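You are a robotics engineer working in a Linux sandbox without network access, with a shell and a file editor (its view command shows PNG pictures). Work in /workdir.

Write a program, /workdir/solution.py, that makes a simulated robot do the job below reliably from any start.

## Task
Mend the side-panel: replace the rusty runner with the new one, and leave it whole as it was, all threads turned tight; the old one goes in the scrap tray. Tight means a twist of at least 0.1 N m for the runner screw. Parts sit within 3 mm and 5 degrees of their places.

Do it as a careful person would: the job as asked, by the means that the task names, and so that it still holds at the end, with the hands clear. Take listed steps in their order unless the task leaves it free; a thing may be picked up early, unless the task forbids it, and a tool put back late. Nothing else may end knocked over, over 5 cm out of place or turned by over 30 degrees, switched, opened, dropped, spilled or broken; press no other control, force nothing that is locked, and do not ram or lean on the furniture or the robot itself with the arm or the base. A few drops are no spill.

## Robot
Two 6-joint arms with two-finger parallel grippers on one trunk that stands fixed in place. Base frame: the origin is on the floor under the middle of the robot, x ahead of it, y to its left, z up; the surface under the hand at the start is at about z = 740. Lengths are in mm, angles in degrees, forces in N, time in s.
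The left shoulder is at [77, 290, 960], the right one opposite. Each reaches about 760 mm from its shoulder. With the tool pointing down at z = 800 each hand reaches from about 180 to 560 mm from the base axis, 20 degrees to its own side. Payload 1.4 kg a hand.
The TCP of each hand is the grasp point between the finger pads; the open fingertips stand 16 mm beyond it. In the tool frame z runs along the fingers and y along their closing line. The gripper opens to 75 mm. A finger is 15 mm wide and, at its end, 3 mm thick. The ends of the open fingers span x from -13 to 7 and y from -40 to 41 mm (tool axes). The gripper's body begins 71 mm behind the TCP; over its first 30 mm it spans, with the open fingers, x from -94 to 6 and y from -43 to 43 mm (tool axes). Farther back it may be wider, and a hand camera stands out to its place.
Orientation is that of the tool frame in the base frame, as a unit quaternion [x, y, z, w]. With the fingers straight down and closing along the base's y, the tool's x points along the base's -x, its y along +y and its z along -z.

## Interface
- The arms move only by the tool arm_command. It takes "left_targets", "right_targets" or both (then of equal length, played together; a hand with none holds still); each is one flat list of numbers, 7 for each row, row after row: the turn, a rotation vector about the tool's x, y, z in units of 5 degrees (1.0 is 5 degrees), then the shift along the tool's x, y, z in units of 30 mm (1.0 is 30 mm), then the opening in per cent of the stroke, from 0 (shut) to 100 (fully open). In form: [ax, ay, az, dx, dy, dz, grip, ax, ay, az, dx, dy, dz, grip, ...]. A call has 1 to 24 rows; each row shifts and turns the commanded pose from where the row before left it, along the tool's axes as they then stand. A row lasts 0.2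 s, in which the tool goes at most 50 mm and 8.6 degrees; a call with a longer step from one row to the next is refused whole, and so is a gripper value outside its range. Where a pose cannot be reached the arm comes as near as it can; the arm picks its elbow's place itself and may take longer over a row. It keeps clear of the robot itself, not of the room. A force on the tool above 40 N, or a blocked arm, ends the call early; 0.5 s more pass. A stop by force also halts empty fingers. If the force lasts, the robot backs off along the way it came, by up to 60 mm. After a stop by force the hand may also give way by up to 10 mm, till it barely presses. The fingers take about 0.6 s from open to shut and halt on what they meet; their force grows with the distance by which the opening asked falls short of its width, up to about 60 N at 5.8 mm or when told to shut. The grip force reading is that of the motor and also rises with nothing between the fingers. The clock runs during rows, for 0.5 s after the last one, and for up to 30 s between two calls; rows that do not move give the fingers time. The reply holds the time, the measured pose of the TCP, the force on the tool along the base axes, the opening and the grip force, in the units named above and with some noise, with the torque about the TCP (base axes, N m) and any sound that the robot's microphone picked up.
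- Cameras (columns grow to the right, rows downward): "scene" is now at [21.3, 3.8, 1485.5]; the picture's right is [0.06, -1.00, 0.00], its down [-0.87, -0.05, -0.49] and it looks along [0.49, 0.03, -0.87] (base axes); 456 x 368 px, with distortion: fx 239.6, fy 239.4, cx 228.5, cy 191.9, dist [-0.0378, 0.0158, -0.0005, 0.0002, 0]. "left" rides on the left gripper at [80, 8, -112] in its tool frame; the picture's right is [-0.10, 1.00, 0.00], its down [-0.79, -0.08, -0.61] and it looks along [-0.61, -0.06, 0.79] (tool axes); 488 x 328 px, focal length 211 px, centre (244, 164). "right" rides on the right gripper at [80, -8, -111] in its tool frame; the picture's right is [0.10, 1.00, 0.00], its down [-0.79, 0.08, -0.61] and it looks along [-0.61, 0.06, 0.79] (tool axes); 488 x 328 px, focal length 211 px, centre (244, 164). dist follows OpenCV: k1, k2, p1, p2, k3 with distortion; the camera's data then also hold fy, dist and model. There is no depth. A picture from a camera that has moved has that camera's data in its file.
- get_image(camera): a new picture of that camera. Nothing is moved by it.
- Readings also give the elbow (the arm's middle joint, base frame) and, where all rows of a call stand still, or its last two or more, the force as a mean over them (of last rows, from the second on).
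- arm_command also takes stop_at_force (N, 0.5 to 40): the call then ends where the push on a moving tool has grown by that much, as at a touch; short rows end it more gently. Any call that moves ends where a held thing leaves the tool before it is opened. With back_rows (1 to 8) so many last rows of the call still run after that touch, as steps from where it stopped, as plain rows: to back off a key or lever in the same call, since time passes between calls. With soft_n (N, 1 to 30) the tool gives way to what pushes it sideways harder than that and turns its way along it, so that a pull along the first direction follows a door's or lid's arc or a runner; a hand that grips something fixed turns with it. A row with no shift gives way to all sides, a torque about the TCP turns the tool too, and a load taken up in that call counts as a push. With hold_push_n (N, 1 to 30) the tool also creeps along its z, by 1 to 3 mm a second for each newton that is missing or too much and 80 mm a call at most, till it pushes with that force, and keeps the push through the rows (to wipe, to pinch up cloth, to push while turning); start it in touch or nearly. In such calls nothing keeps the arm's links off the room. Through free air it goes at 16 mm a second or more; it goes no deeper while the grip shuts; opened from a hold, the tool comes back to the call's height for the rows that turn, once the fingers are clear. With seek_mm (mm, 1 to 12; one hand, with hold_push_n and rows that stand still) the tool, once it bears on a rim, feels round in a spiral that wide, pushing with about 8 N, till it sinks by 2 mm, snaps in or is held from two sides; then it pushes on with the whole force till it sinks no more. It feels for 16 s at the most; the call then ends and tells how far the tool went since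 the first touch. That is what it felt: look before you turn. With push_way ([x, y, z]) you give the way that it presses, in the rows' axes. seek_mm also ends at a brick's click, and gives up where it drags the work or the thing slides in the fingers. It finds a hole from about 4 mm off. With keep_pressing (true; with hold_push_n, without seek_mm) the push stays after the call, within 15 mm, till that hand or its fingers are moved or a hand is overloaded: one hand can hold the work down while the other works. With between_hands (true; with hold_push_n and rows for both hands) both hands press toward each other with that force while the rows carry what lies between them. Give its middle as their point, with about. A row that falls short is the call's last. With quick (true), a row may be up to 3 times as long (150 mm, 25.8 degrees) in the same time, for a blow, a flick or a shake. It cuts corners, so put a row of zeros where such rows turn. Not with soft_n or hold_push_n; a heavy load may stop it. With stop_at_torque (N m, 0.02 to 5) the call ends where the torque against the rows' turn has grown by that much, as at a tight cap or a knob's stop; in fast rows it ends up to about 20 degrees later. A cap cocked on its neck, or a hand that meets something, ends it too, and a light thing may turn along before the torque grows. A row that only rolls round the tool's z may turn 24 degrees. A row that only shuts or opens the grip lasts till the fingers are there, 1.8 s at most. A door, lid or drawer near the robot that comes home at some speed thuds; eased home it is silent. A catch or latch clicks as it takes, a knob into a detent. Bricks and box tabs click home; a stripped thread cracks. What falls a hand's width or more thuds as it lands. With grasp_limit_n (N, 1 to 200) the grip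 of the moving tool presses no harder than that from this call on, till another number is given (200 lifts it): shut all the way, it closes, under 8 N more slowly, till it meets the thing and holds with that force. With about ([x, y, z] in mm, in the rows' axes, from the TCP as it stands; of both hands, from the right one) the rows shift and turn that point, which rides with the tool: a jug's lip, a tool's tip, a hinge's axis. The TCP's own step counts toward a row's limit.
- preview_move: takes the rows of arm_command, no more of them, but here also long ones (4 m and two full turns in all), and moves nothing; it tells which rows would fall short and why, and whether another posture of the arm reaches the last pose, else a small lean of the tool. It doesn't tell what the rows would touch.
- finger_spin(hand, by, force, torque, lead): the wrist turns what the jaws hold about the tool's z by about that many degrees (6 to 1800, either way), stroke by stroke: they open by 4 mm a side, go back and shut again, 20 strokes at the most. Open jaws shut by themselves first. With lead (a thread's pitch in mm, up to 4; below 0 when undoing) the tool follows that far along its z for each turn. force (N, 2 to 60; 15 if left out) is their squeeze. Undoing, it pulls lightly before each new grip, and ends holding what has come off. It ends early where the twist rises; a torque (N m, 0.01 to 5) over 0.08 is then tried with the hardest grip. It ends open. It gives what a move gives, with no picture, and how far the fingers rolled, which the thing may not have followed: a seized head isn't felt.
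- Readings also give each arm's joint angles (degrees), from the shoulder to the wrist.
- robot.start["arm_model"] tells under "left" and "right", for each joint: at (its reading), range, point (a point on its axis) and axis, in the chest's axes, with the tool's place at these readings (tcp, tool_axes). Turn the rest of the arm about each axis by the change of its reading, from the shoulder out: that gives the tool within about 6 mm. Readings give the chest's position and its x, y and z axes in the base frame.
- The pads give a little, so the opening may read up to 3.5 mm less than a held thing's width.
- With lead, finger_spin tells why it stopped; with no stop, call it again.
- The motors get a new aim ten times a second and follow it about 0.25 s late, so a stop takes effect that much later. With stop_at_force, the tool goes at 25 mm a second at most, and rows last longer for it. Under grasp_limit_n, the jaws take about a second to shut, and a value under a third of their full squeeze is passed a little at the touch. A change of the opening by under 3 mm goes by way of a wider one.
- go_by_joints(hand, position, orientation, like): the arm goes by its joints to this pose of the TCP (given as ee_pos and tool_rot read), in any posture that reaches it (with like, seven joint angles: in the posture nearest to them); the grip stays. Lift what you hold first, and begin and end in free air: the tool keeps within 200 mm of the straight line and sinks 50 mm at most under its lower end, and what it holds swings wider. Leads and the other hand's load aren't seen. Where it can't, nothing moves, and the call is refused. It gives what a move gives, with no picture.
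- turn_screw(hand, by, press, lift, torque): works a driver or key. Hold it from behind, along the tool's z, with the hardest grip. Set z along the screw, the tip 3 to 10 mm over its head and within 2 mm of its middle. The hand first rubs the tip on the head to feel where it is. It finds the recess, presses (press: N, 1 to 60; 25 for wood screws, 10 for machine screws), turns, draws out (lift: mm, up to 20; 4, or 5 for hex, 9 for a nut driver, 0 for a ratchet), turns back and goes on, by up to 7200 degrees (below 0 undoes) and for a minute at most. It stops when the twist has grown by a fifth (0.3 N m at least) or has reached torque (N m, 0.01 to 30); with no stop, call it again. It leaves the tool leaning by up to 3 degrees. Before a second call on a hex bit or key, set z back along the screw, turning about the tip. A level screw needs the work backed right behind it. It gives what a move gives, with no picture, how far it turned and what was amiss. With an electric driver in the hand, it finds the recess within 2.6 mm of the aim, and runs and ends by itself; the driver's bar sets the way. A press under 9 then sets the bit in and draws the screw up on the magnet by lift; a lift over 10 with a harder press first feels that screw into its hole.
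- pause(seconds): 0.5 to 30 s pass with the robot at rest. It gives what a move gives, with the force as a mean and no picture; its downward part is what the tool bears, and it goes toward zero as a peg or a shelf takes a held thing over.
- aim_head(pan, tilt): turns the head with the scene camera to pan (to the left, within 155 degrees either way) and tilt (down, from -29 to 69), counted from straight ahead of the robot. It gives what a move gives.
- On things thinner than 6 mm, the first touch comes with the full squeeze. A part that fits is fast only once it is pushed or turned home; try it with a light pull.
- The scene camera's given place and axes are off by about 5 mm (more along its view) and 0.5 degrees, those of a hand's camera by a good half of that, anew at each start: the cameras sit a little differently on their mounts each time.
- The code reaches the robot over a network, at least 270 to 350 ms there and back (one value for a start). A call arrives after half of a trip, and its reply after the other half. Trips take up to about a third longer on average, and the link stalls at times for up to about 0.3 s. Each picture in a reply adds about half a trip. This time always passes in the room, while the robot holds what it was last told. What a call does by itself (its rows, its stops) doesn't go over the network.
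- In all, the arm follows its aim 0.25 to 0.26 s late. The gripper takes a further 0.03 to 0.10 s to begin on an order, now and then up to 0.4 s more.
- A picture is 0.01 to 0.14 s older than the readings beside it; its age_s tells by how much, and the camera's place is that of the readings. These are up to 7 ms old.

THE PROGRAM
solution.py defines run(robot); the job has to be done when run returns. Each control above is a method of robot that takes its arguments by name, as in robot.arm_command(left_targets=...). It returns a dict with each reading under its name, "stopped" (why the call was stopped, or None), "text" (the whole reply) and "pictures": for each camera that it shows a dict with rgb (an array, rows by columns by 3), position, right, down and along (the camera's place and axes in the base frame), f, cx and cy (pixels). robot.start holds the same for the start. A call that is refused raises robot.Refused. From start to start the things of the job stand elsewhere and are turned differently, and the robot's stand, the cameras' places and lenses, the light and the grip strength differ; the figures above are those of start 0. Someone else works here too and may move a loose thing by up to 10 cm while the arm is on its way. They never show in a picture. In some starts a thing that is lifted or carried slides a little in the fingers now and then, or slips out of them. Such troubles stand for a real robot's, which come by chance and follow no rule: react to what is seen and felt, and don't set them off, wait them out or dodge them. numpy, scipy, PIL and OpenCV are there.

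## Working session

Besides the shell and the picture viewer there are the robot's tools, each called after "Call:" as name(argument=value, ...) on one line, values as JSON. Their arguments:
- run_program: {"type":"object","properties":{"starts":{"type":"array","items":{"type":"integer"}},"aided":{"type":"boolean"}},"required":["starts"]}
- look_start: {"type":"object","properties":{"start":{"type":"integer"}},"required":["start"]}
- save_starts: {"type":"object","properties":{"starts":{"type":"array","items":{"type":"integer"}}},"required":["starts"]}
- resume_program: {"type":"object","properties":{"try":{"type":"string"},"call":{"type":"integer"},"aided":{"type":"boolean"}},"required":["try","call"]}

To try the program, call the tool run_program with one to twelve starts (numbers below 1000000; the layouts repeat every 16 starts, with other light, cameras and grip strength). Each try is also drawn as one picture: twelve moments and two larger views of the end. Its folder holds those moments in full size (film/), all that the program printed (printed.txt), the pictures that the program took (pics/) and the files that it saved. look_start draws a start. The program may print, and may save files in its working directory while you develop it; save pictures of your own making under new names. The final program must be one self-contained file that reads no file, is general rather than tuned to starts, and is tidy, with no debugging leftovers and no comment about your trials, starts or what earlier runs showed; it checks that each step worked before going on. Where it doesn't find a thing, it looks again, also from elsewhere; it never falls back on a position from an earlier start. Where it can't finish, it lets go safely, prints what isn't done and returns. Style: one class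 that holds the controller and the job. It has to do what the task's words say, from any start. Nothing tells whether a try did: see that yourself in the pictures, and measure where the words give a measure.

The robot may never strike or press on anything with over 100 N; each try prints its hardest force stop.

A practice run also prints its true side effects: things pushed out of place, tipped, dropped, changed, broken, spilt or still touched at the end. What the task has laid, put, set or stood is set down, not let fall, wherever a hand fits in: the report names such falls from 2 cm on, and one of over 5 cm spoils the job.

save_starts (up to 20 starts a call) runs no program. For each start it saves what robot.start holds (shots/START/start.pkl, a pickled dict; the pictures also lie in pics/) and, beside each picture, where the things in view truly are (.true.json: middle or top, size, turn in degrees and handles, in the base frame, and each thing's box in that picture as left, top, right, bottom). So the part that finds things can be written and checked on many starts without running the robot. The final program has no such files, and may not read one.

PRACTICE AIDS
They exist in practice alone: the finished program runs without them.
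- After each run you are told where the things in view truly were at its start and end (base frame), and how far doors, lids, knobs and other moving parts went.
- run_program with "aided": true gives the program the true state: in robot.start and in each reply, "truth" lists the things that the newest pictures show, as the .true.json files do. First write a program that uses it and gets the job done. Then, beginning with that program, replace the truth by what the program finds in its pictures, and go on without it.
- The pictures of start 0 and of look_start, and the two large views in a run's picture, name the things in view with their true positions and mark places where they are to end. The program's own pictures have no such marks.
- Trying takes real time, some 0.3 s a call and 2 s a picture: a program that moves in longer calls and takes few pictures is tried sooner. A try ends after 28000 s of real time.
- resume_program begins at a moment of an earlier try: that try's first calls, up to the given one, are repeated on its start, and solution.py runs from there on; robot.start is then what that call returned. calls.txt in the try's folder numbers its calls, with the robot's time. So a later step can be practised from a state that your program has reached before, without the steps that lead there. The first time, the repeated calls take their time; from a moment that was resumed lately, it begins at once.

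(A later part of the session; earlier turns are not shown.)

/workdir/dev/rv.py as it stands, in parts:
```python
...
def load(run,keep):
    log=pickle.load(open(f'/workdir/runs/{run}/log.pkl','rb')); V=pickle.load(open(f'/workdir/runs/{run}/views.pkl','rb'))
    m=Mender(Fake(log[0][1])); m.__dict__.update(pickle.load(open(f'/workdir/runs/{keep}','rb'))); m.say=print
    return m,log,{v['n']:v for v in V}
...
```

```bash
cd /workdir; sed -n '113,400p' runs/020_start32/out.txt | grep -v "   lag\|settled" | cut -c1-190
```

```text
#293 t=674 === STAGE 12
#293 t=674 turning right 14 100
#300 t=697 STOPPED stopped in row 10 (right hand): the torque grew by the amount asked; the commanded pose is now the measured on
#300 t=697 stroke 191 -0.05 9.5 [1.1 0.7 1. ] [([-25, -85, 31], 131, 0)]
#301 t=700    back [-0.24  4.16  0.31] -3.4 [ 0.07 -1.25  0.  ] True
#302 t=704 stroke 390 0.04 9.5 [-1.5 -0.7  1.9] [([-25, -85, 30], -67, 0)]
#303 t=706    back [0.55 4.08 0.35] -2.9 [-0.09 -2.47  0.  ] True
#304 t=711 stroke 589 0.06 9.5 [-2.3 -1.   1.1] [([-25, -85, 30], 94, 0)]
#305 t=714    back [-0.51  2.72 -0.03] -2.4 [ 0.06 -3.29  0.  ] True
#306 t=719 stroke 789 0.07 9.5 [-3.6 -1.2  2. ] [([-25, -85, 29], -105, 0)]
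#307 t=722    back [0.88 1.47 0.19] -0.6 [-0.2  -3.73  0.  ] True
#308 t=726 stroke 987 0.1 9.5 [-2.7 -1.9  1. ] [([-25, -85, 29], 57, 0)]
#309 t=728    back [-1.06  1.7   0.13] -2.0 [ 0.11 -4.24  0.  ] True
#310 t=732 stroke 1187 0.02 9.5 [-3.3 -0.8  2.1] [([-25, -85, 28], -143, 0)]
#311 t=736    back [-1.19  1.11  0.4 ] -1.6 [ 0.47 -4.57  0.  ] True
#312 t=740 stroke 1386 0.02 9.5 [-2.8 -2.2  1.9] [([-25, -85, 28], 16, 0)]
#313 t=743    back [-0.22  0.25  0.34] -0.3 [ 0.54 -4.65  0.  ] True
#314 t=747 stroke 1586 0.09 9.5 [-0.7 -1.6  1.2] [([-25, -85, 27], 177, 0)]
#315 t=750    back [-0.05  1.    0.43] -0.8 [ 0.55 -4.95  0.  ] True
#316 t=754 stroke 1785 0.05 9.5 [-1.9 -1.8  2.3] [([-25, -85, 27], -23, 0)]
#317 t=757    back [-1.38  1.32  0.33] -1.9 [ 0.97 -5.34  0.  ] True
#318 t=761 stroke 1984 0.01 9.0 [-0.5 -0.3  3.6] [([-25, -85, 26], 136, 0)]
#319 t=764    back [-0.1  -0.17  0.54] 0.1 [ 1.   -5.29  0.  ] True
#320 t=768 stroke 2183 0.14 9.0 [-3.3 -1.6  1.9] [([-25, -85, 25], -63, 0)]
#321 t=772    back [ 0.05 -0.18  0.2 ] 0.2 [ 0.98 -5.24  0.  ] True
#322 t=773 STOPPED stopped in row 3 (right hand): the torque grew by the amount asked; the commanded pose is now the measured one
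#322 t=773 stroke 2191 -0.08 9.0 [-1.4 -1.  -1.6] [([-25, -85, 25], -70, 0)]
#329 t=787 STOPPED stopped in row 4 (right hand): the torque grew by the amount asked; the commanded pose is now the measured one
#329 t=787   more 0.15 9.0 [-0.05  0.04 -0.11] -4.462003719314672 [([-25, -85, 25], -68, 0)]
#335 t=798 STOPPED stopped in row 4 (right hand): the torque grew by the amount asked; the commanded pose is now the measured one
#335 t=798   more 0.2 8.8 [ 0.1  -0.17 -0.07] -7.313587939681086 [([-25, -85, 25], -68, 0)]
#341 t=810 STOPPED stopped in row 4 (right hand): the torque grew by the amount asked; the commanded pose is now the measured one
#341 t=810   more 0.25 8.8 [-0.08  0.05  0.  ] -9.297419062593155 [([-25, -85, 25], -70, 0)]
#347 t=822 STOPPED stopped in row 5 (right hand): the torque grew by the amount asked; the commanded pose is now the measured one
#347 t=822   more 0.3 8.8 [0.01 0.14 0.01] -14.655257240347984 [([-25, -85, 25], -73, 0)]
#353 t=838   more 0.4 9.0 [0.04 0.   0.27] -57.44194477419028 [([-25, -85, 25], -80, 0)]
#360 t=853   more 1 9.0 [0.13 0.04 0.12] -57.897493889739174 [([-25, -85, 25], -122, 0)]
#361 t=854 KEEP
#361 t=854 === STAGE 13
#361 t=854 turning right 14 100
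#367 t=872 stroke 199 0.05 9.5 [-0.2 -0.7 -1.4] [([-25, 10, 31], 53, 0)]
#368 t=875    back [ 0.42  1.03 -0.16] -0.4 [-0.13 -0.31  0.  ] True
#369 t=879 stroke 398 0.04 9.5 [-0.3  0.   0.9] [([-25, 10, 30], -147, 0)]
#370 t=882    back [-0.03  1.6  -0.26] -1.1 [-0.12 -0.79  0.  ] True
#371 t=886 stroke 597 0.03 9.5 [-3.6 -1.3  0.9] [([-25, 10, 30], 13, 0)]
#372 t=889    back [ 0.68  1.34 -0.02] -0.4 [-0.32 -1.19  0.  ] True
#373 t=893 stroke 796 0.01 9.5 [-0.4  1.5  0. ] [([-25, 10, 29], 172, 0)]
#374 t=896    back [0.39 1.22 0.26] -0.5 [-0.44 -1.56  0.  ] True
#375 t=900 stroke 995 0.05 9.5 [-2.   0.1  0.2] [([-25, 10, 29], -28, 0)]
#376 t=903    back [ 0.13  0.2  -0.25] -0.0 [-0.48 -1.62  0.  ] True
#377 t=907 stroke 1194 0.09 9.5 [-3.8 -0.7  0.4] [([-25, 10, 28], 133, 0)]
#378 t=910    back [-0.92 -0.01  0.3 ] -0.7 [-0.2  -1.62  0.  ] True
#379 t=914 stroke 1393 0.06 9.5 [-1.1  0.2  1. ] [([-25, 10, 28], -68, 0)]
#380 t=917    back [ 1.51 -0.01 -0.16] 1.1 [-0.66 -1.62  0.  ] True
#381 t=921 stroke 1592 0.07 9.2 [-3.5 -1.9 -0.2] [([-25, 10, 27], 93, 0)]
#382 t=924    back [ 0.17 -0.08 -0.21] 0.2 [-0.71 -1.59  0.  ] True
#383 t=928 stroke 1791 0.04 9.5 [-2.2 -1.1  0. ] [([-25, 10, 26], -108, 0)]
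#384 t=931    back [-0.77  0.44 -0.03] -0.9 [-0.48 -1.73  0.  ] True
#385 t=934 stroke 1991 0.01 8.8 [-0.2 -1.1  0.7] [([-25, 10, 26], 53, 0)]
#386 t=937    back [ 0.18  0.26 -0.27] -0.0 [-0.53 -1.8   0.  ] True
#387 t=941 STOPPED stopped in row 10 (right hand): the torque grew by the amount asked; the commanded pose is now the measured on
#387 t=941 stroke 2176 -0.12 9.2 [1.6 1.8 0.9] [([-25, 10, 25], -142, 0)]
#394 t=957 STOPPED stopped in row 4 (right hand): the torque grew by the amount asked; the commanded pose is now the measured one
#394 t=957   more 0.15 8.8 [-0.1   0.04 -0.04] -1.8498928206531955 [([-25, 10, 25], -142, 0)]
#400 t=968 STOPPED stopped in row 4 (right hand): the torque grew by the amount asked; the commanded pose is now the measured one
#400 t=968   more 0.2 8.8 [-0.1   0.11 -0.01] -2.1221383399411677 [([-25, 10, 25], -142, 0)]
#406 t=979 STOPPED stopped in row 4 (right hand): the torque grew by the amount asked; the commanded pose is now the measured one
#406 t=979   more 0.25 8.8 [ 0.05  0.03 -0.04] -3.71675653449863 [([-25, 10, 25], -142, 0)]
#412 t=990 STOPPED stopped in row 4 (right hand): the torque grew by the amount asked; the commanded pose is now the measured one
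#412 t=990   more 0.3 8.8 [ 0.05 -0.03 -0.02] -5.422381936964328 [([-25, 10, 25], -143, 0)]
#418 t=1004   more 0.4 8.8 [0.05 0.07 0.12] -57.91830968721898 [([-25, 10, 25], -150, 0)]
#425 t=1020   more 1 8.8 [ 0.03 -0.08  0.09] -58.183113711673116 [([-25, 10, 25], -153, 0)]
#426 t=1021 KEEP
#426 t=1021 === STAGE 14
#426 t=1021 turning left 14 100
#434 t=1043 stroke 199 0.05 9.5 [-2.7  0.7  0.1] [([-25, 105, 31], -78, 0)]
#435 t=1046    back [  4.7  -13.99   0.86] 11.3 [-1.41  4.2   0.  ] False
#440 t=1059 stroke 398 0.07 9.5 [-1.6  0.2  0.5] [([-25, 105, 30], 9, 0)]
#441 t=1062    back [ 3.9   0.79 -0.27] -2.2 [-2.58  3.96  0.  ] True
#442 t=1066 stroke 597 0.03 9.5 [-2.5  0.4  1. ] [([-25, 105, 30], -163, 0)]
#443 t=1070    back [ 1.59 -9.67 -0.36] 8.4 [-3.06  6.86  0.  ] False
#448 t=1082 stroke 795 0.06 9.5 [-1.9  0.4  1.5] [([-25, 105, 29], -100, 0)]
#449 t=1085    back [  2.31 -10.8    0.97] 9.2 [-3.75 10.1   0.  ] False
#454 t=1097 stroke 995 0.04 9.5 [-2.5  0.2  1.4] [([-25, 105, 28], -72, 0)]
#455 t=1100    back [ 3.5   7.69 -0.32] -8.4 [-4.8   7.79  0.  ] False
#460 t=1112 stroke 1194 0.07 9.5 [-5.4  0.8  0.7] [([-25, 105, 27], 124, 0)]
#461 t=1114    back [ 2.14 -6.11  0.28] 4.9 [-5.44  9.63  0.  ] False
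#466 t=1126 stroke 1393 0.04 9.5 [-3.   1.6  2.4] [([-25, 105, 26], 121, 0)]
#467 t=1129    back [-0.27  7.62 -0.23] -7.0 [-5.36  7.34  0.  ] False
#472 t=1141 stroke 1593 0.05 8.8 [-3.9  2.4  1.7] [([-25, 105, 26], -66, 0)]
#473 t=1144    back [-0.39  6.01 -0.41] -5.5 [-5.24  5.54  0.  ] False
#478 t=1156 stroke 1792 0.1 8.8 [-1.2  1.7 -0.1] [([-25, 105, 25], 116, 0)]
#479 t=1160    back [-0.27  4.42 -0.23] -4.0 [-5.16  4.22  0.  ] True
#480 t=1162 STOPPED stopped in row 5 (left hand): the torque grew by the amount asked; the commanded pose is now the measured one
#480 t=1162 stroke 1847 -0.12 9.0 [-1.4  1.5 -1.6] [([-25, 105, 25], 62, 0)]
#481 t=1164    back [0.69 3.51 0.41] -3.5 [-5.37  3.16  0.  ] True
#482 t=1165 STOPPED stopped in row 3 (left hand): the torque grew by the amount asked; the commanded pose is now the measured one
#482 t=1165 stroke 1852 -0.15 9.2 [-0.3  0.  -3.4] [([-25, 105, 25], 63, 0)]
#483 t=1167    back [ 0.07  1.82 -0.09] -1.7 [-5.39  2.61  0.  ] True
#484 t=1168 STOPPED stopped in row 3 (left hand): the torque grew by the amount asked; the commanded pose is now the measured one
#484 t=1168 stroke 1856 -0.09 9.2 [-0.4  0.3 -1.9] [([-25, 105, 25], 63, 0)]
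#485 t=1169    back [-0.5   1.31  0.03] -1.0 [-5.24  2.22  0.  ] True
#486 t=1171 STOPPED stopped in row 3 (left hand): the torque grew by the amount asked; the commanded pose is now the measured one
#486 t=1171 stroke 1861 -0.09 9.2 [ 0.9 -0.2 -1.4] [([-25, 105, 25], 63, 0)]
#487 t=1172    back [-0.8   0.67 -0.28] -0.3 [-5.    2.02  0.  ] True
#488 t=1174 STOPPED stopped in row 4 (left hand): the torque grew by the amount asked; the commanded pose is now the measured one
#488 t=1174 stroke 1894 -0.08 9.0 [ 0.5  1.  -2.6] [([-25, 105, 25], 63, 0)]
#489 t=1176    back [-4.07  1.   -0.21] 0.6 [-3.78  1.72  0.  ] True
#490 t=1178 STOPPED stopped in row 3 (left hand): the torque grew by the amount asked; the commanded pose is now the measured one
#490 t=1178 stroke 1902 -0.08 9.0 [-0.4  0.7 -1.9] [([-25, 105, 25], 53, 0)]
#491 t=1179    back [-0.51 -0.52 -0.43] 0.7 [-3.63  1.88  0.  ] True
#492 t=1181 STOPPED stopped in row 3 (left hand): the torque grew by the amount asked; the commanded pose is now the measured one
#492 t=1181 stroke 1908 -0.1 9.0 [0.2 0.5 0.2] [([-25, 105, 25], 54, 0)]
#493 t=1182    back [-0.08 -0.03 -0.19] 0.1 [-3.6   1.89  0.  ] True
#494 t=1184 STOPPED stopped in row 3 (left hand): the torque grew by the amount asked; the commanded pose is now the measured one
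#494 t=1184 stroke 1912 -0.01 9.0 [-0.1 -1.3  0.4] [([-25, 105, 25], 54, 0)]
#495 t=1185    back [-0.52 -0.7  -0.14] 0.8 [-3.45  2.1   0.  ] True
#496 t=1187 STOPPED stopped in row 3 (left hand): the torque grew by the amount asked; the commanded pose is now the measured one
#496 t=1187 stroke 1920 -0.03 9.0 [ 1.4  0.4 -0.2] [([-25, 105, 25], 54, 0)]
#497 t=1188    back [ 1.7  -1.46 -0.19] 0.7 [-3.96  2.54  0.  ] True
#498 t=1190 STOPPED stopped in row 3 (left hand): the torque grew by the amount asked; the commanded pose is now the measured one
#498 t=1190 stroke 1926 -0.04 9.0 [-0.5  1.1 -0.9] [([-25, 105, 25], 54, 0)]
#499 t=1191    back [-1.39 -0.17 -0.15] 0.7 [-3.54  2.59  0.  ] True
#500 t=1192 STOPPED stopped in row 3 (left hand): the torque grew by the amount asked; the commanded pose is now the measured one
#500 t=1192 stroke 1934 -0.11 9.0 [-1.9  1.2 -1.9] [([-25, 105, 25], 55, 0)]
#501 t=1194    back [-1.24  0.37 -0.2 ] 0.1 [-3.17  2.48  0.  ] True
#502 t=1195 STOPPED stopped in row 3 (left hand): the torque grew by the amount asked; the commanded pose is now the measured one
#502 t=1195 stroke 1943 -0.13 9.0 [ 0.1 -0.4 -2.5] [([-25, 105, 25], 74, 0)]
#503 t=1197    back [-2.24  0.34 -0.15] 0.5 [-2.5   2.37  0.  ] True
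#504 t=1198 STOPPED stopped in row 4 (left hand): the torque grew by the amount asked; the commanded pose is now the measured one
#504 t=1198 stroke 1955 -0.09 9.0 [-1.7  1.8 -0.8] [([-25, 105, 25], 75, 0)]
#505 t=1200    back [-1.61  1.36 -0.31] -0.7 [-2.02  1.96  0.  ] True
#506 t=1202 STOPPED stopped in row 3 (left hand): the torque grew by the amount asked; the commanded pose is now the measured one
#506 t=1202 stroke 1964 -0.04 9.0 [-1.1  1.  -2.3] [([-25, 105, 25], 81, 0)]
#507 t=1203    back [ 1.88 -1.96  0.04] 1.1 [-2.58  2.55  0.  ] True
#508 t=1205 STOPPED stopped in row 4 (left hand): the torque grew by the amount asked; the commanded pose is now the measured one
#508 t=1205 stroke 1979 -0.09 9.0 [-1.6  0.7 -0.5] [([-25, 105, 25], 76, 0)]
#509 t=1206    back [-0.38  0.27 -0.21] -0.1 [-2.47  2.47  0.  ] True
#510 t=1208 STOPPED stopped in row 3 (left hand): the torque grew by the amount asked; the commanded pose is now the measured one
#510 t=1208 stroke 1988 -0.12 9.0 [-1.8 -0.1 -1.5] [([-25, 105, 25], 80, 0)]
#511 t=1210    back [-0.91  0.48 -0.3 ] -0.1 [-2.19  2.33  0.  ] True
#512 t=1212 STOPPED stopped in row 4 (left hand): the torque grew by the amount asked; the commanded pose is now the measured one
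#512 t=1212 stroke 2005 -0.03 9.0 [-0.6  2.  -1.5] [([-25, 105, 25], 80, 0)]
#513 t=1213    back [-0.81  1.24 -0.21] -0.9 [-1.95  1.96  0.  ] True
#514 t=1215 STOPPED stopped in row 4 (left hand): the torque grew by the amount asked; the commanded pose is now the measured one
#514 t=1215 stroke 2021 -0.09 9.0 [-0.2  0.2 -1.2] [([-25, 105, 25], 80, 0)]
#515 t=1216    back [-1.68  0.98 -0.16] -0.3 [-1.45  1.66  0.  ] True
#516 t=1218 STOPPED stopped in row 4 (left hand): the torque grew by the amount asked; the commanded pose is now the measured one
#516 t=1218 stroke 2036 -0.12 9.0 [-1.8  1.4 -1.2] [([-25, 105, 25], 80, 0)]
#517 t=1219    back [ 0.09  0.73 -0.19] -0.7 [-1.48  1.44  0.  ] True
#518 t=1221 STOPPED stopped in row 4 (left hand): the torque grew by the amount asked; the commanded pose is now the measured one
#518 t=1221 stroke 2050 -0.16 9.0 [-2.1  1.9 -3.1] [([-25, 105, 25], 69, 0)]
#519 t=1222    back [-1.6   0.16 -0.3 ] 0.4 [-1.    1.39  0.  ] True
#520 t=1224 STOPPED stopped in row 4 (left hand): the torque grew by the amount asked; the commanded pose is now the measured one
#520 t=1224 stroke 2062 -0.09 9.2 [-1.9  2.  -0.1] [([-25, 105, 25], 60, 0)]
#521 t=1226    back [ 3.   -0.49 -0.03] -0.6 [-1.9   1.54  0.  ] True
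#522 t=1227 STOPPED stopped in row 3 (left hand): the torque grew by the amount asked; the commanded pose is now the measured one
#522 t=1227 stroke 2068 -0.05 9.2 [-1.5  0.6  0.3] [([-25, 105, 25], 60, 0)]
#523 t=1229    back [-0.04  0.61 -0.27] -0.5 [-1.88  1.36  0.  ] True
#524 t=1230 STOPPED stopped in row 3 (left hand): the torque grew by the amount asked; the commanded pose is now the measured one
#524 t=1230 stroke 2073 -0.15 9.2 [-1.2  1.2 -3.1] [([-25, 105, 25], 65, 0)]
#531 t=1244 STOPPED stopped in row 4 (left hand): the torque grew by the amount asked; the commanded pose is now the measured one
#531 t=1244   more 0.15 8.8 [ 0.06  0.08 -0.03] -2.220571223509688 [([-25, 105, 25], 63, 0)]
#537 t=1255 STOPPED stopped in row 3 (left hand): the torque grew by the amount asked; the commanded pose is now the measured one
#537 t=1255   more 0.2 8.8 [-0.09  0.13  0.03] -1.525781584484746 [([-25, 105, 25], 63, 0)]
#543 t=1267 STOPPED stopped in row 7 (left hand): the torque grew by the amount asked; the commanded pose is now the measured one
#543 t=1267   more 0.25 8.8 [ 0.02  0.09 -0.02] -18.127848781278416 [([-25, 105, 25], 44, 0)]
#549 t=1280 STOPPED stopped in row 6 (left hand): the torque grew by the amount asked; the commanded pose is now the measured one
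#549 t=1280   more 0.3 8.8 [-0.07  0.14  0.02] -19.527129427192097 [([-25, 105, 25], 44, 0)]
#555 t=1295   more 0.4 9.0 [ 0.03 -0.01  0.23] -58.30926094234549 [([-25, 105, 25], 41, 0)]
#562 t=1311   more 1 9.0 [ 0.   -0.02  0.15] -57.941618524611854 [([-25, 105, 25], 40, 0)]
#563 t=1312 KEEP
#563 t=1312 === STAGE 15
#564 t=1316 KEEP
```

```bash
cd /workdir; ls runs/020_start32; python3 - <<'P'
import pickle,glob,numpy as np
L=pickle.load(open('runs/020_start32/log.pkl','rb'))
print(L[360-177][1].keys()); print(L[360-177][1]['text'])
S=set()
for n,r in L[1:]:
    for l in r['text'].splitlines():
        S.add(l.split(':')[0][:50])
print(S)
for f in sorted(glob.glob('runs/01[4-7]*/log.pkl')):
    L=pickle.load(open(f,'rb'))
    print(f,[max([r.get(h+'_grasp_force',0) for n,r in L]) for h in('left','right')])
P
cat runs/020_start32/printed.txt; sed -n 1,60p runs/020_start32/out.txt | cut -c1-200
```

```text
calls.txt
film
film.png
keep229.pkl
keep249.pkl
keep269.pkl
keep293.pkl
keep361.pkl
keep426.pkl
keep563.pkl
keep564.pkl
log.pkl
out.txt
pics
printed.txt
solution.py
views.pkl
dict_keys(['stopped', 'text', 'time_s', 'left_ee_pos', 'left_tool_rot', 'left_ft_force', 'left_wrist_torque', 'left_finger_gap', 'left_grasp_force', 'left_joint angles', 'left_elbow', 'right_ee_pos', 'right_tool_rot', 'right_ft_force', 'right_wrist_torque', 'right_finger_gap', 'right_grasp_force', 'right_joint angles', 'right_elbow', "right joints allow a turn about the tool's z of", 'chest position', 'chest axes', 'head pan, tilt', 'truth', 'pictures'])
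time_s: 853.2
left_ee_pos: [226.0, 428.1, 964.5]
left_tool_rot: [-0.22, 0.968, 0.052, 0.107]
left_ft_force: [-0.5, 0.4, 0.4]
left_wrist_torque: [0.0, 0.03, -0.03]
left_finger_gap: 20.2
left_grasp_force: 0.1
left_joint angles: [-34.9, -17.0, 0.0, 121.8, 61.6, 90.9, -9.3]
left_elbow: [13.0, 267.0, 1213.0]
right_ee_pos: [415.1, -113.7, 783.7]
right_tool_rot: [0.048, 0.996, -0.023, 0.077]
right_ft_force: [-0.7, -1.6, 5.7]
right_wrist_torque: [0.13, 0.04, 0.12]
right_finger_gap: 9.0
right_grasp_force: 59.9
right_joint angles: [27.1, 41.4, 0.0, 93.3, 39.0, 96.7, 32.2]
right_elbow: [233.1, -211.2, 1157.7]
right joints allow a turn about the tool's z of: [80.0, -160.0]
chest position: [0.1, 0.0, 960.0]
chest axes: [[1.0, 0.0, 0.0001], [0.0, 1.0, 0.0], [-0.0001, 0.0, 1.0]]
head pan, tilt: [4.2, 61.3]
{'left_tool_rot', 'right_joint angles', 'taken', 'stopped in row 3 (right hand)', 'stopped in row 5 (right hand)', 'left_mean force', 'head pan, tilt', 'stopped in row 3 (left hand)', 'right_tool_rot', 'chest axes', 'right_wrist_torque', 'stopped in row 4 (left hand)', 'right_grasp_force', 'left_ft_force', 'left_ee_pos', 'right_ee_pos', 'left_elbow', "left joints allow a turn about the tool's z of", 'left_grasp_force', 'stopped in row 7 (left hand)', "right joints allow a turn about the tool's z of", 'stopped in row 10 (right hand)', 'stopped in row 4 (right hand)', 'time_s', 'left_joint angles', 'right_mean force', 'right_ft_force', 'chest position', 'right_elbow', 'left_wrist_torque', 'stopped in row 6 (left hand)', 'left_finger_gap', 'right_finger_gap', 'stopped in row 5 (left hand)'}
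runs/014_start0/log.pkl [0.1, 60.4]
runs/015_start18/log.pkl [0.1, 0.2]
runs/015_start20/log.pkl [0.1, 0.1]
runs/015_start22/log.pkl [0.1, 0.1]
runs/015_start23/log.pkl [0.2, 0.1]
runs/015_start24/log.pkl [0.2, 0.2]
runs/015_start25/log.pkl [0.2, 0.1]
runs/015_start26/log.pkl [0.1, 0.1]
runs/015_start29/log.pkl [0.2, 0.1]
runs/015_start30/log.pkl [0.1, 0.1]
runs/015_start31/log.pkl [0.1, 0.2]
runs/016_start0/log.pkl [60.3, 60.4]
runs/017_start32/log.pkl [60.6, 60.7]
runs/017_start33/log.pkl [56.7, 56.8]
runs/017_start37/log.pkl [60.8, 60.6]
runs/017_start42/log.pkl [58.8, 0.2]
real s 1270
#177 t=442 === STAGE 8
#179 t=445 new runner 0.6396057 [   7.89 -232.42    0.     -0.     -0.    -92.  ]
#179 t=445 plan (7.333333333333333, 'right')
#179 t=445 goal [-25.    0.   27.3   0.    0.    0. ] [   0.      3.13   16.8  -122.05  122.05   10.68]
#181 t=455 runner 99/192 [0.92 0.79 0.92] [ 4.7   4.04 -0.97  0.04  0.   -2.16]
#182 t=459    lag [ 0.46 -0.42 -1.2   1.    0.68  0.61] [ 0.   -3.2  -1.96  5.16  0.    0.  ] [-0.21 -0.38 -0.34  0.81 -0.04  0.01]
#183 t=459 runner 136/252 [1.14 0.61 0.78] [ 0.07 -0.63 -1.1   0.06 -0.02 -0.08]
#184 t=463    lag [ 0.47 -0.55 -0.95  0.8   0.73  0.56] [-0.   -3.32 -1.76  5.08 -0.   -0.  ] [ 0.31 -0.17 -0.07  0.04 -0.09 -0.06]
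#184 t=463   settled 1 0.34
#185 t=465 landed [ 0.28 -0.05  5.22  0.09  0.06  0.06] [0.2 0.3 0.5]
#186 t=466 gripped 44.2 [ 0.39 -1.63  2.28 -0.37  0.16  0.08] [-0.6  0.3  1. ]
#187 t=468 sweep 19.6
#188 t=472 carried 44.2 ([-26, -3, 79], -90, 1)
#189 t=475    lag [ 0.21 -0.   -1.1   0.64  0.4   0.17] [ 0.   -2.05 -3.23  5.27  0.    0.  ] [ 1.58 -0.9   3.62 -0.35 -0.12 -0.1 ]
#190 t=475 runner 52/76 [0.99 0.49 0.64] [-0.01 -0.65  0.66 -0.52  0.04  0.13]
#191 t=479    lag [ 0.13  0.34 -1.69  0.95  0.37  0.4 ] [ 0.   -1.97 -3.23  5.2   0.    0.  ] [-0.05 -0.86  0.19 -0.05  0.01  0.32]
#191 t=479   settled 1 1.44
#192 t=481   slid [-3.5   3.5  -5.48  4.  ] [-2.76  3.35  2.74  0.13  3.91 -0.07] [-0.9 -0.5  2.9] ([-27, 2, 36], -90, 4)
#193 t=482   slid [-3.5  -7.5  -4.84  4.  ] [-2.24  2.04  2.17  0.84  3.15  0.11] [1.4 2.7 4.3] ([-27, 1, 35], -90, 3)
#194 t=484   slid [ -3.5 -12.   -4.2   4. ] [-1.69  0.2   1.25  1.3   2.95  0.27] [1.  3.3 4.3] ([-27, 0, 35], -90, 3)
#195 t=485   slid [ -3.5  -16.5   -3.96   4.  ] [-1.29 -0.23  1.25  2.08  2.92  0.3 ] [1.2 4.2 3.8] ([-26, 0, 35], -90, 3)
#196 t=487   slid [ 7.5 -9.  -5.4  4. ] [1.04 0.35 1.8  1.35 4.46 0.36] [-3.5 -0.3  1.7] ([-25, 0, 35], -90, 4)
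#197 t=488   slid [12.  -9.  -6.9  4. ] [1.61 0.77 2.21 1.28 5.2  0.2 ] [-3.7  1.3  1.5] ([-24, 0, 36], -90, 5)
#198 t=490   slid [12.  -9.  -5.9 -2. ] [1.14 0.17 0.08 1.93 0.66 0.29] [-2.7  1.9  8. ] ([-25, 0, 34], -90, 1)
#199 t=491   slid [ 0.   0.  -7.4  0. ] [-0.87  2.35  0.18  1.71  0.26  0.48] [-2.1 -0.9  1.6] ([-25, 0, 34], -90, 0)
#200 t=493   slid [-13.    13.    -7.48   0.  ] [-3.03  3.57  0.74 -0.25 -1.21  0.39] [ 1.4 -2.5  3.4] ([-25, 0, 34], -90, 1)
#201 t=495   slid [ 0.    0.   -3.98  0.  ] [-0.39  0.85  0.55 -0.11 -0.89  0.19] [-1.9  0.   0.2] ([-25, 0, 34], -90, 1)
#204 t=498 runner 95/143 [1.11 0.73 0.8 ] [ 0.11  0.1   1.6  -0.18  0.03  0.15]
#204 t=498 lies False (array([ 0.11,  0.1 ,  1.6 , -0.18,  0.03,  0.15]), np.float64(0.3410877740960559)) ([-25, 0, 33], -90, 0)
#204 t=498 plan (7.333333333333333, 'left')
#204 t=498 goal [-25.    0.   27.3   0.    0.    0. ] [  0.    -3.13  16.8  122.05 122.05 -10.68]
#207 t=510 runner 102/150 [0.89 0.94 1.17] [-0.08  1.29  0.75 -0.2   0.04 -0.01]
#208 t=513    lag [ 0.46  0.18 -2.48  1.71  0.74  0.48] [ 0.   -1.9  -3.51  5.42  0.   -0.  ] [-2.74  4.84 -1.52 -0.72 -0.23 -0.28]
#209 t=513 runner 99/160 [0.89 1.02 1.31] [ 0.08  0.6  -0.47 -0.1   0.03  0.03]
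#210 t=517    lag [ 0.34  0.09 -2.28  1.35  0.67  0.55] [ 0.   -2.03 -3.3   5.33  0.    0.  ] [ 0.1   1.01  0.07 -0.15 -0.23 -0.16]
#210 t=517   settled 1 1.04
#211 t=519 landed [ 0.3  -0.16  6.16  0.1   0.19  0.09] [ 0.7 -1.1  0.7]
#212 t=520 gripped 44.0 [-0.33  0.03  4.44 -0.06  0.19  0.09] [ 0.1 -0.9  4.2]
#213 t=522 sweep 20.0
#214 t=525 carried 44.0 ([-25, -1, 67], -90, 2)
#215 t=527    lag [ 0.39  0.23 -1.84  1.17  0.65  0.76] [ 0.   -1.94 -3.42  5.36  0.    0.  ] [ 1.59 -1.94  2.74  0.3   0.27 -0.21]
#216 t=527 runner 65/93 [0.84 1.28 1.34] [ 0.09 -2.19 -1.24  0.04 -0.   -0.19]
#217 t=531    lag [ 0.27  0.57 -2.16  1.36  0.67  0.6 ] [ 0.   -1.95 -3.34  5.29  0.    0.  ] [ 1.02  0.88  1.12  0.12  0.16 -0.  ]
#217 t=531   settled 1 1.29
#218 t=533   slid [-3.5   3.5  -4.44  4.  ] [-2.56  3.85  2.19  0.06  4.02 -0.26] [-0.4 -0.6  4.2] ([-27, 3, 36], -90, 4)
#219 t=534   slid [-3.5  -7.5  -5.94  4.  ] [-1.81 -1.83  1.22  0.34  4.24 -0.36] [-2.   4.3  0.6] ([-24, 0, 35], -90, 4)
#220 t=536   slid [ -3.5  -12.    -6.82   4.  ] [-1.9  -2.33  1.37  0.84  4.57 -0.3 ] [-1.6  3.1  2.4] ([-24, 0, 35], -90, 4)
#221 t=538   slid [ 7.5 -9.  -7.7  4. ] [ 0.07  0.11  1.48  1.54  5.34 -0.02] [-3.7  4.1  2.4] ([-24, 0, 35], -90, 5)
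#222 t=539   slid [12.   -9.   -8.18  4.  ] [0.75 0.59 1.6  1.93 5.92 0.11] [-4.3  4.1  2.9] ([-24, 0, 35], -90, 5)
#223 t=540   slid [12.   -9.   -7.18 -2.  ] [ 0.74 -0.03 -0.32  1.58  0.84  0.11] [-1.  -1.   7.9] ([-25, 0, 33], -90, 0)
#224 t=542   slid [ 0.   0.  -6.3  0. ] [ 0.31  0.05 -0.29  0.27  0.03  0.08] [ 1.1 -1.   4.6] ([-25, 0, 33], -90, 0)
#225 t=544   slid [-13.    13.    -5.42   0.  ] [-1.23  0.84  0.49 -2.33 -2.27 -0.03] [ 2.5 -3.   4.6] ([-26, 0, 34], -90, 2)
#226 t=546   slid [ 0.    0.   -1.92  0.  ] [-0.82  1.12 -0.18 -0.47 -0.06  0.01] [-1.4  2.4 -0.4] ([-25, 0, 33], -90, 0)
#229 t=549 runner 105/162 [0.88 1.03 1.29] [-0.21  0.74  1.35 -0.1   0.02  0.08]
#229 t=549 lies True (array([-0.21,  0.74,  1.35, -0.1 ,  0.02,  0.08]), np.float64(0.8248822403673469)) ([-25, 0, 33], -90, 0)
#229 t=549 KEEP
#229 t=549 === STAGE 9
#229 t=549 move left 14
#231 t=556    lag [ 0.37 -0.63 -0.91  0.72  0.61  0.48] [ 0.   -3.15 -2.45  5.61 -0.   -0.  ] [ 1.16 -0.81 -3.67  0.09 -0.6   0.22]
#233 t=560    lag [ 0.46 -0.45 -1.31  1.2   0.61  0.5 ] [ 0.   -3.32 -2.21  5.53  0.   -0.  ] [-0.06 -0.62 -0.19  0.02  0.27  0.07]
```

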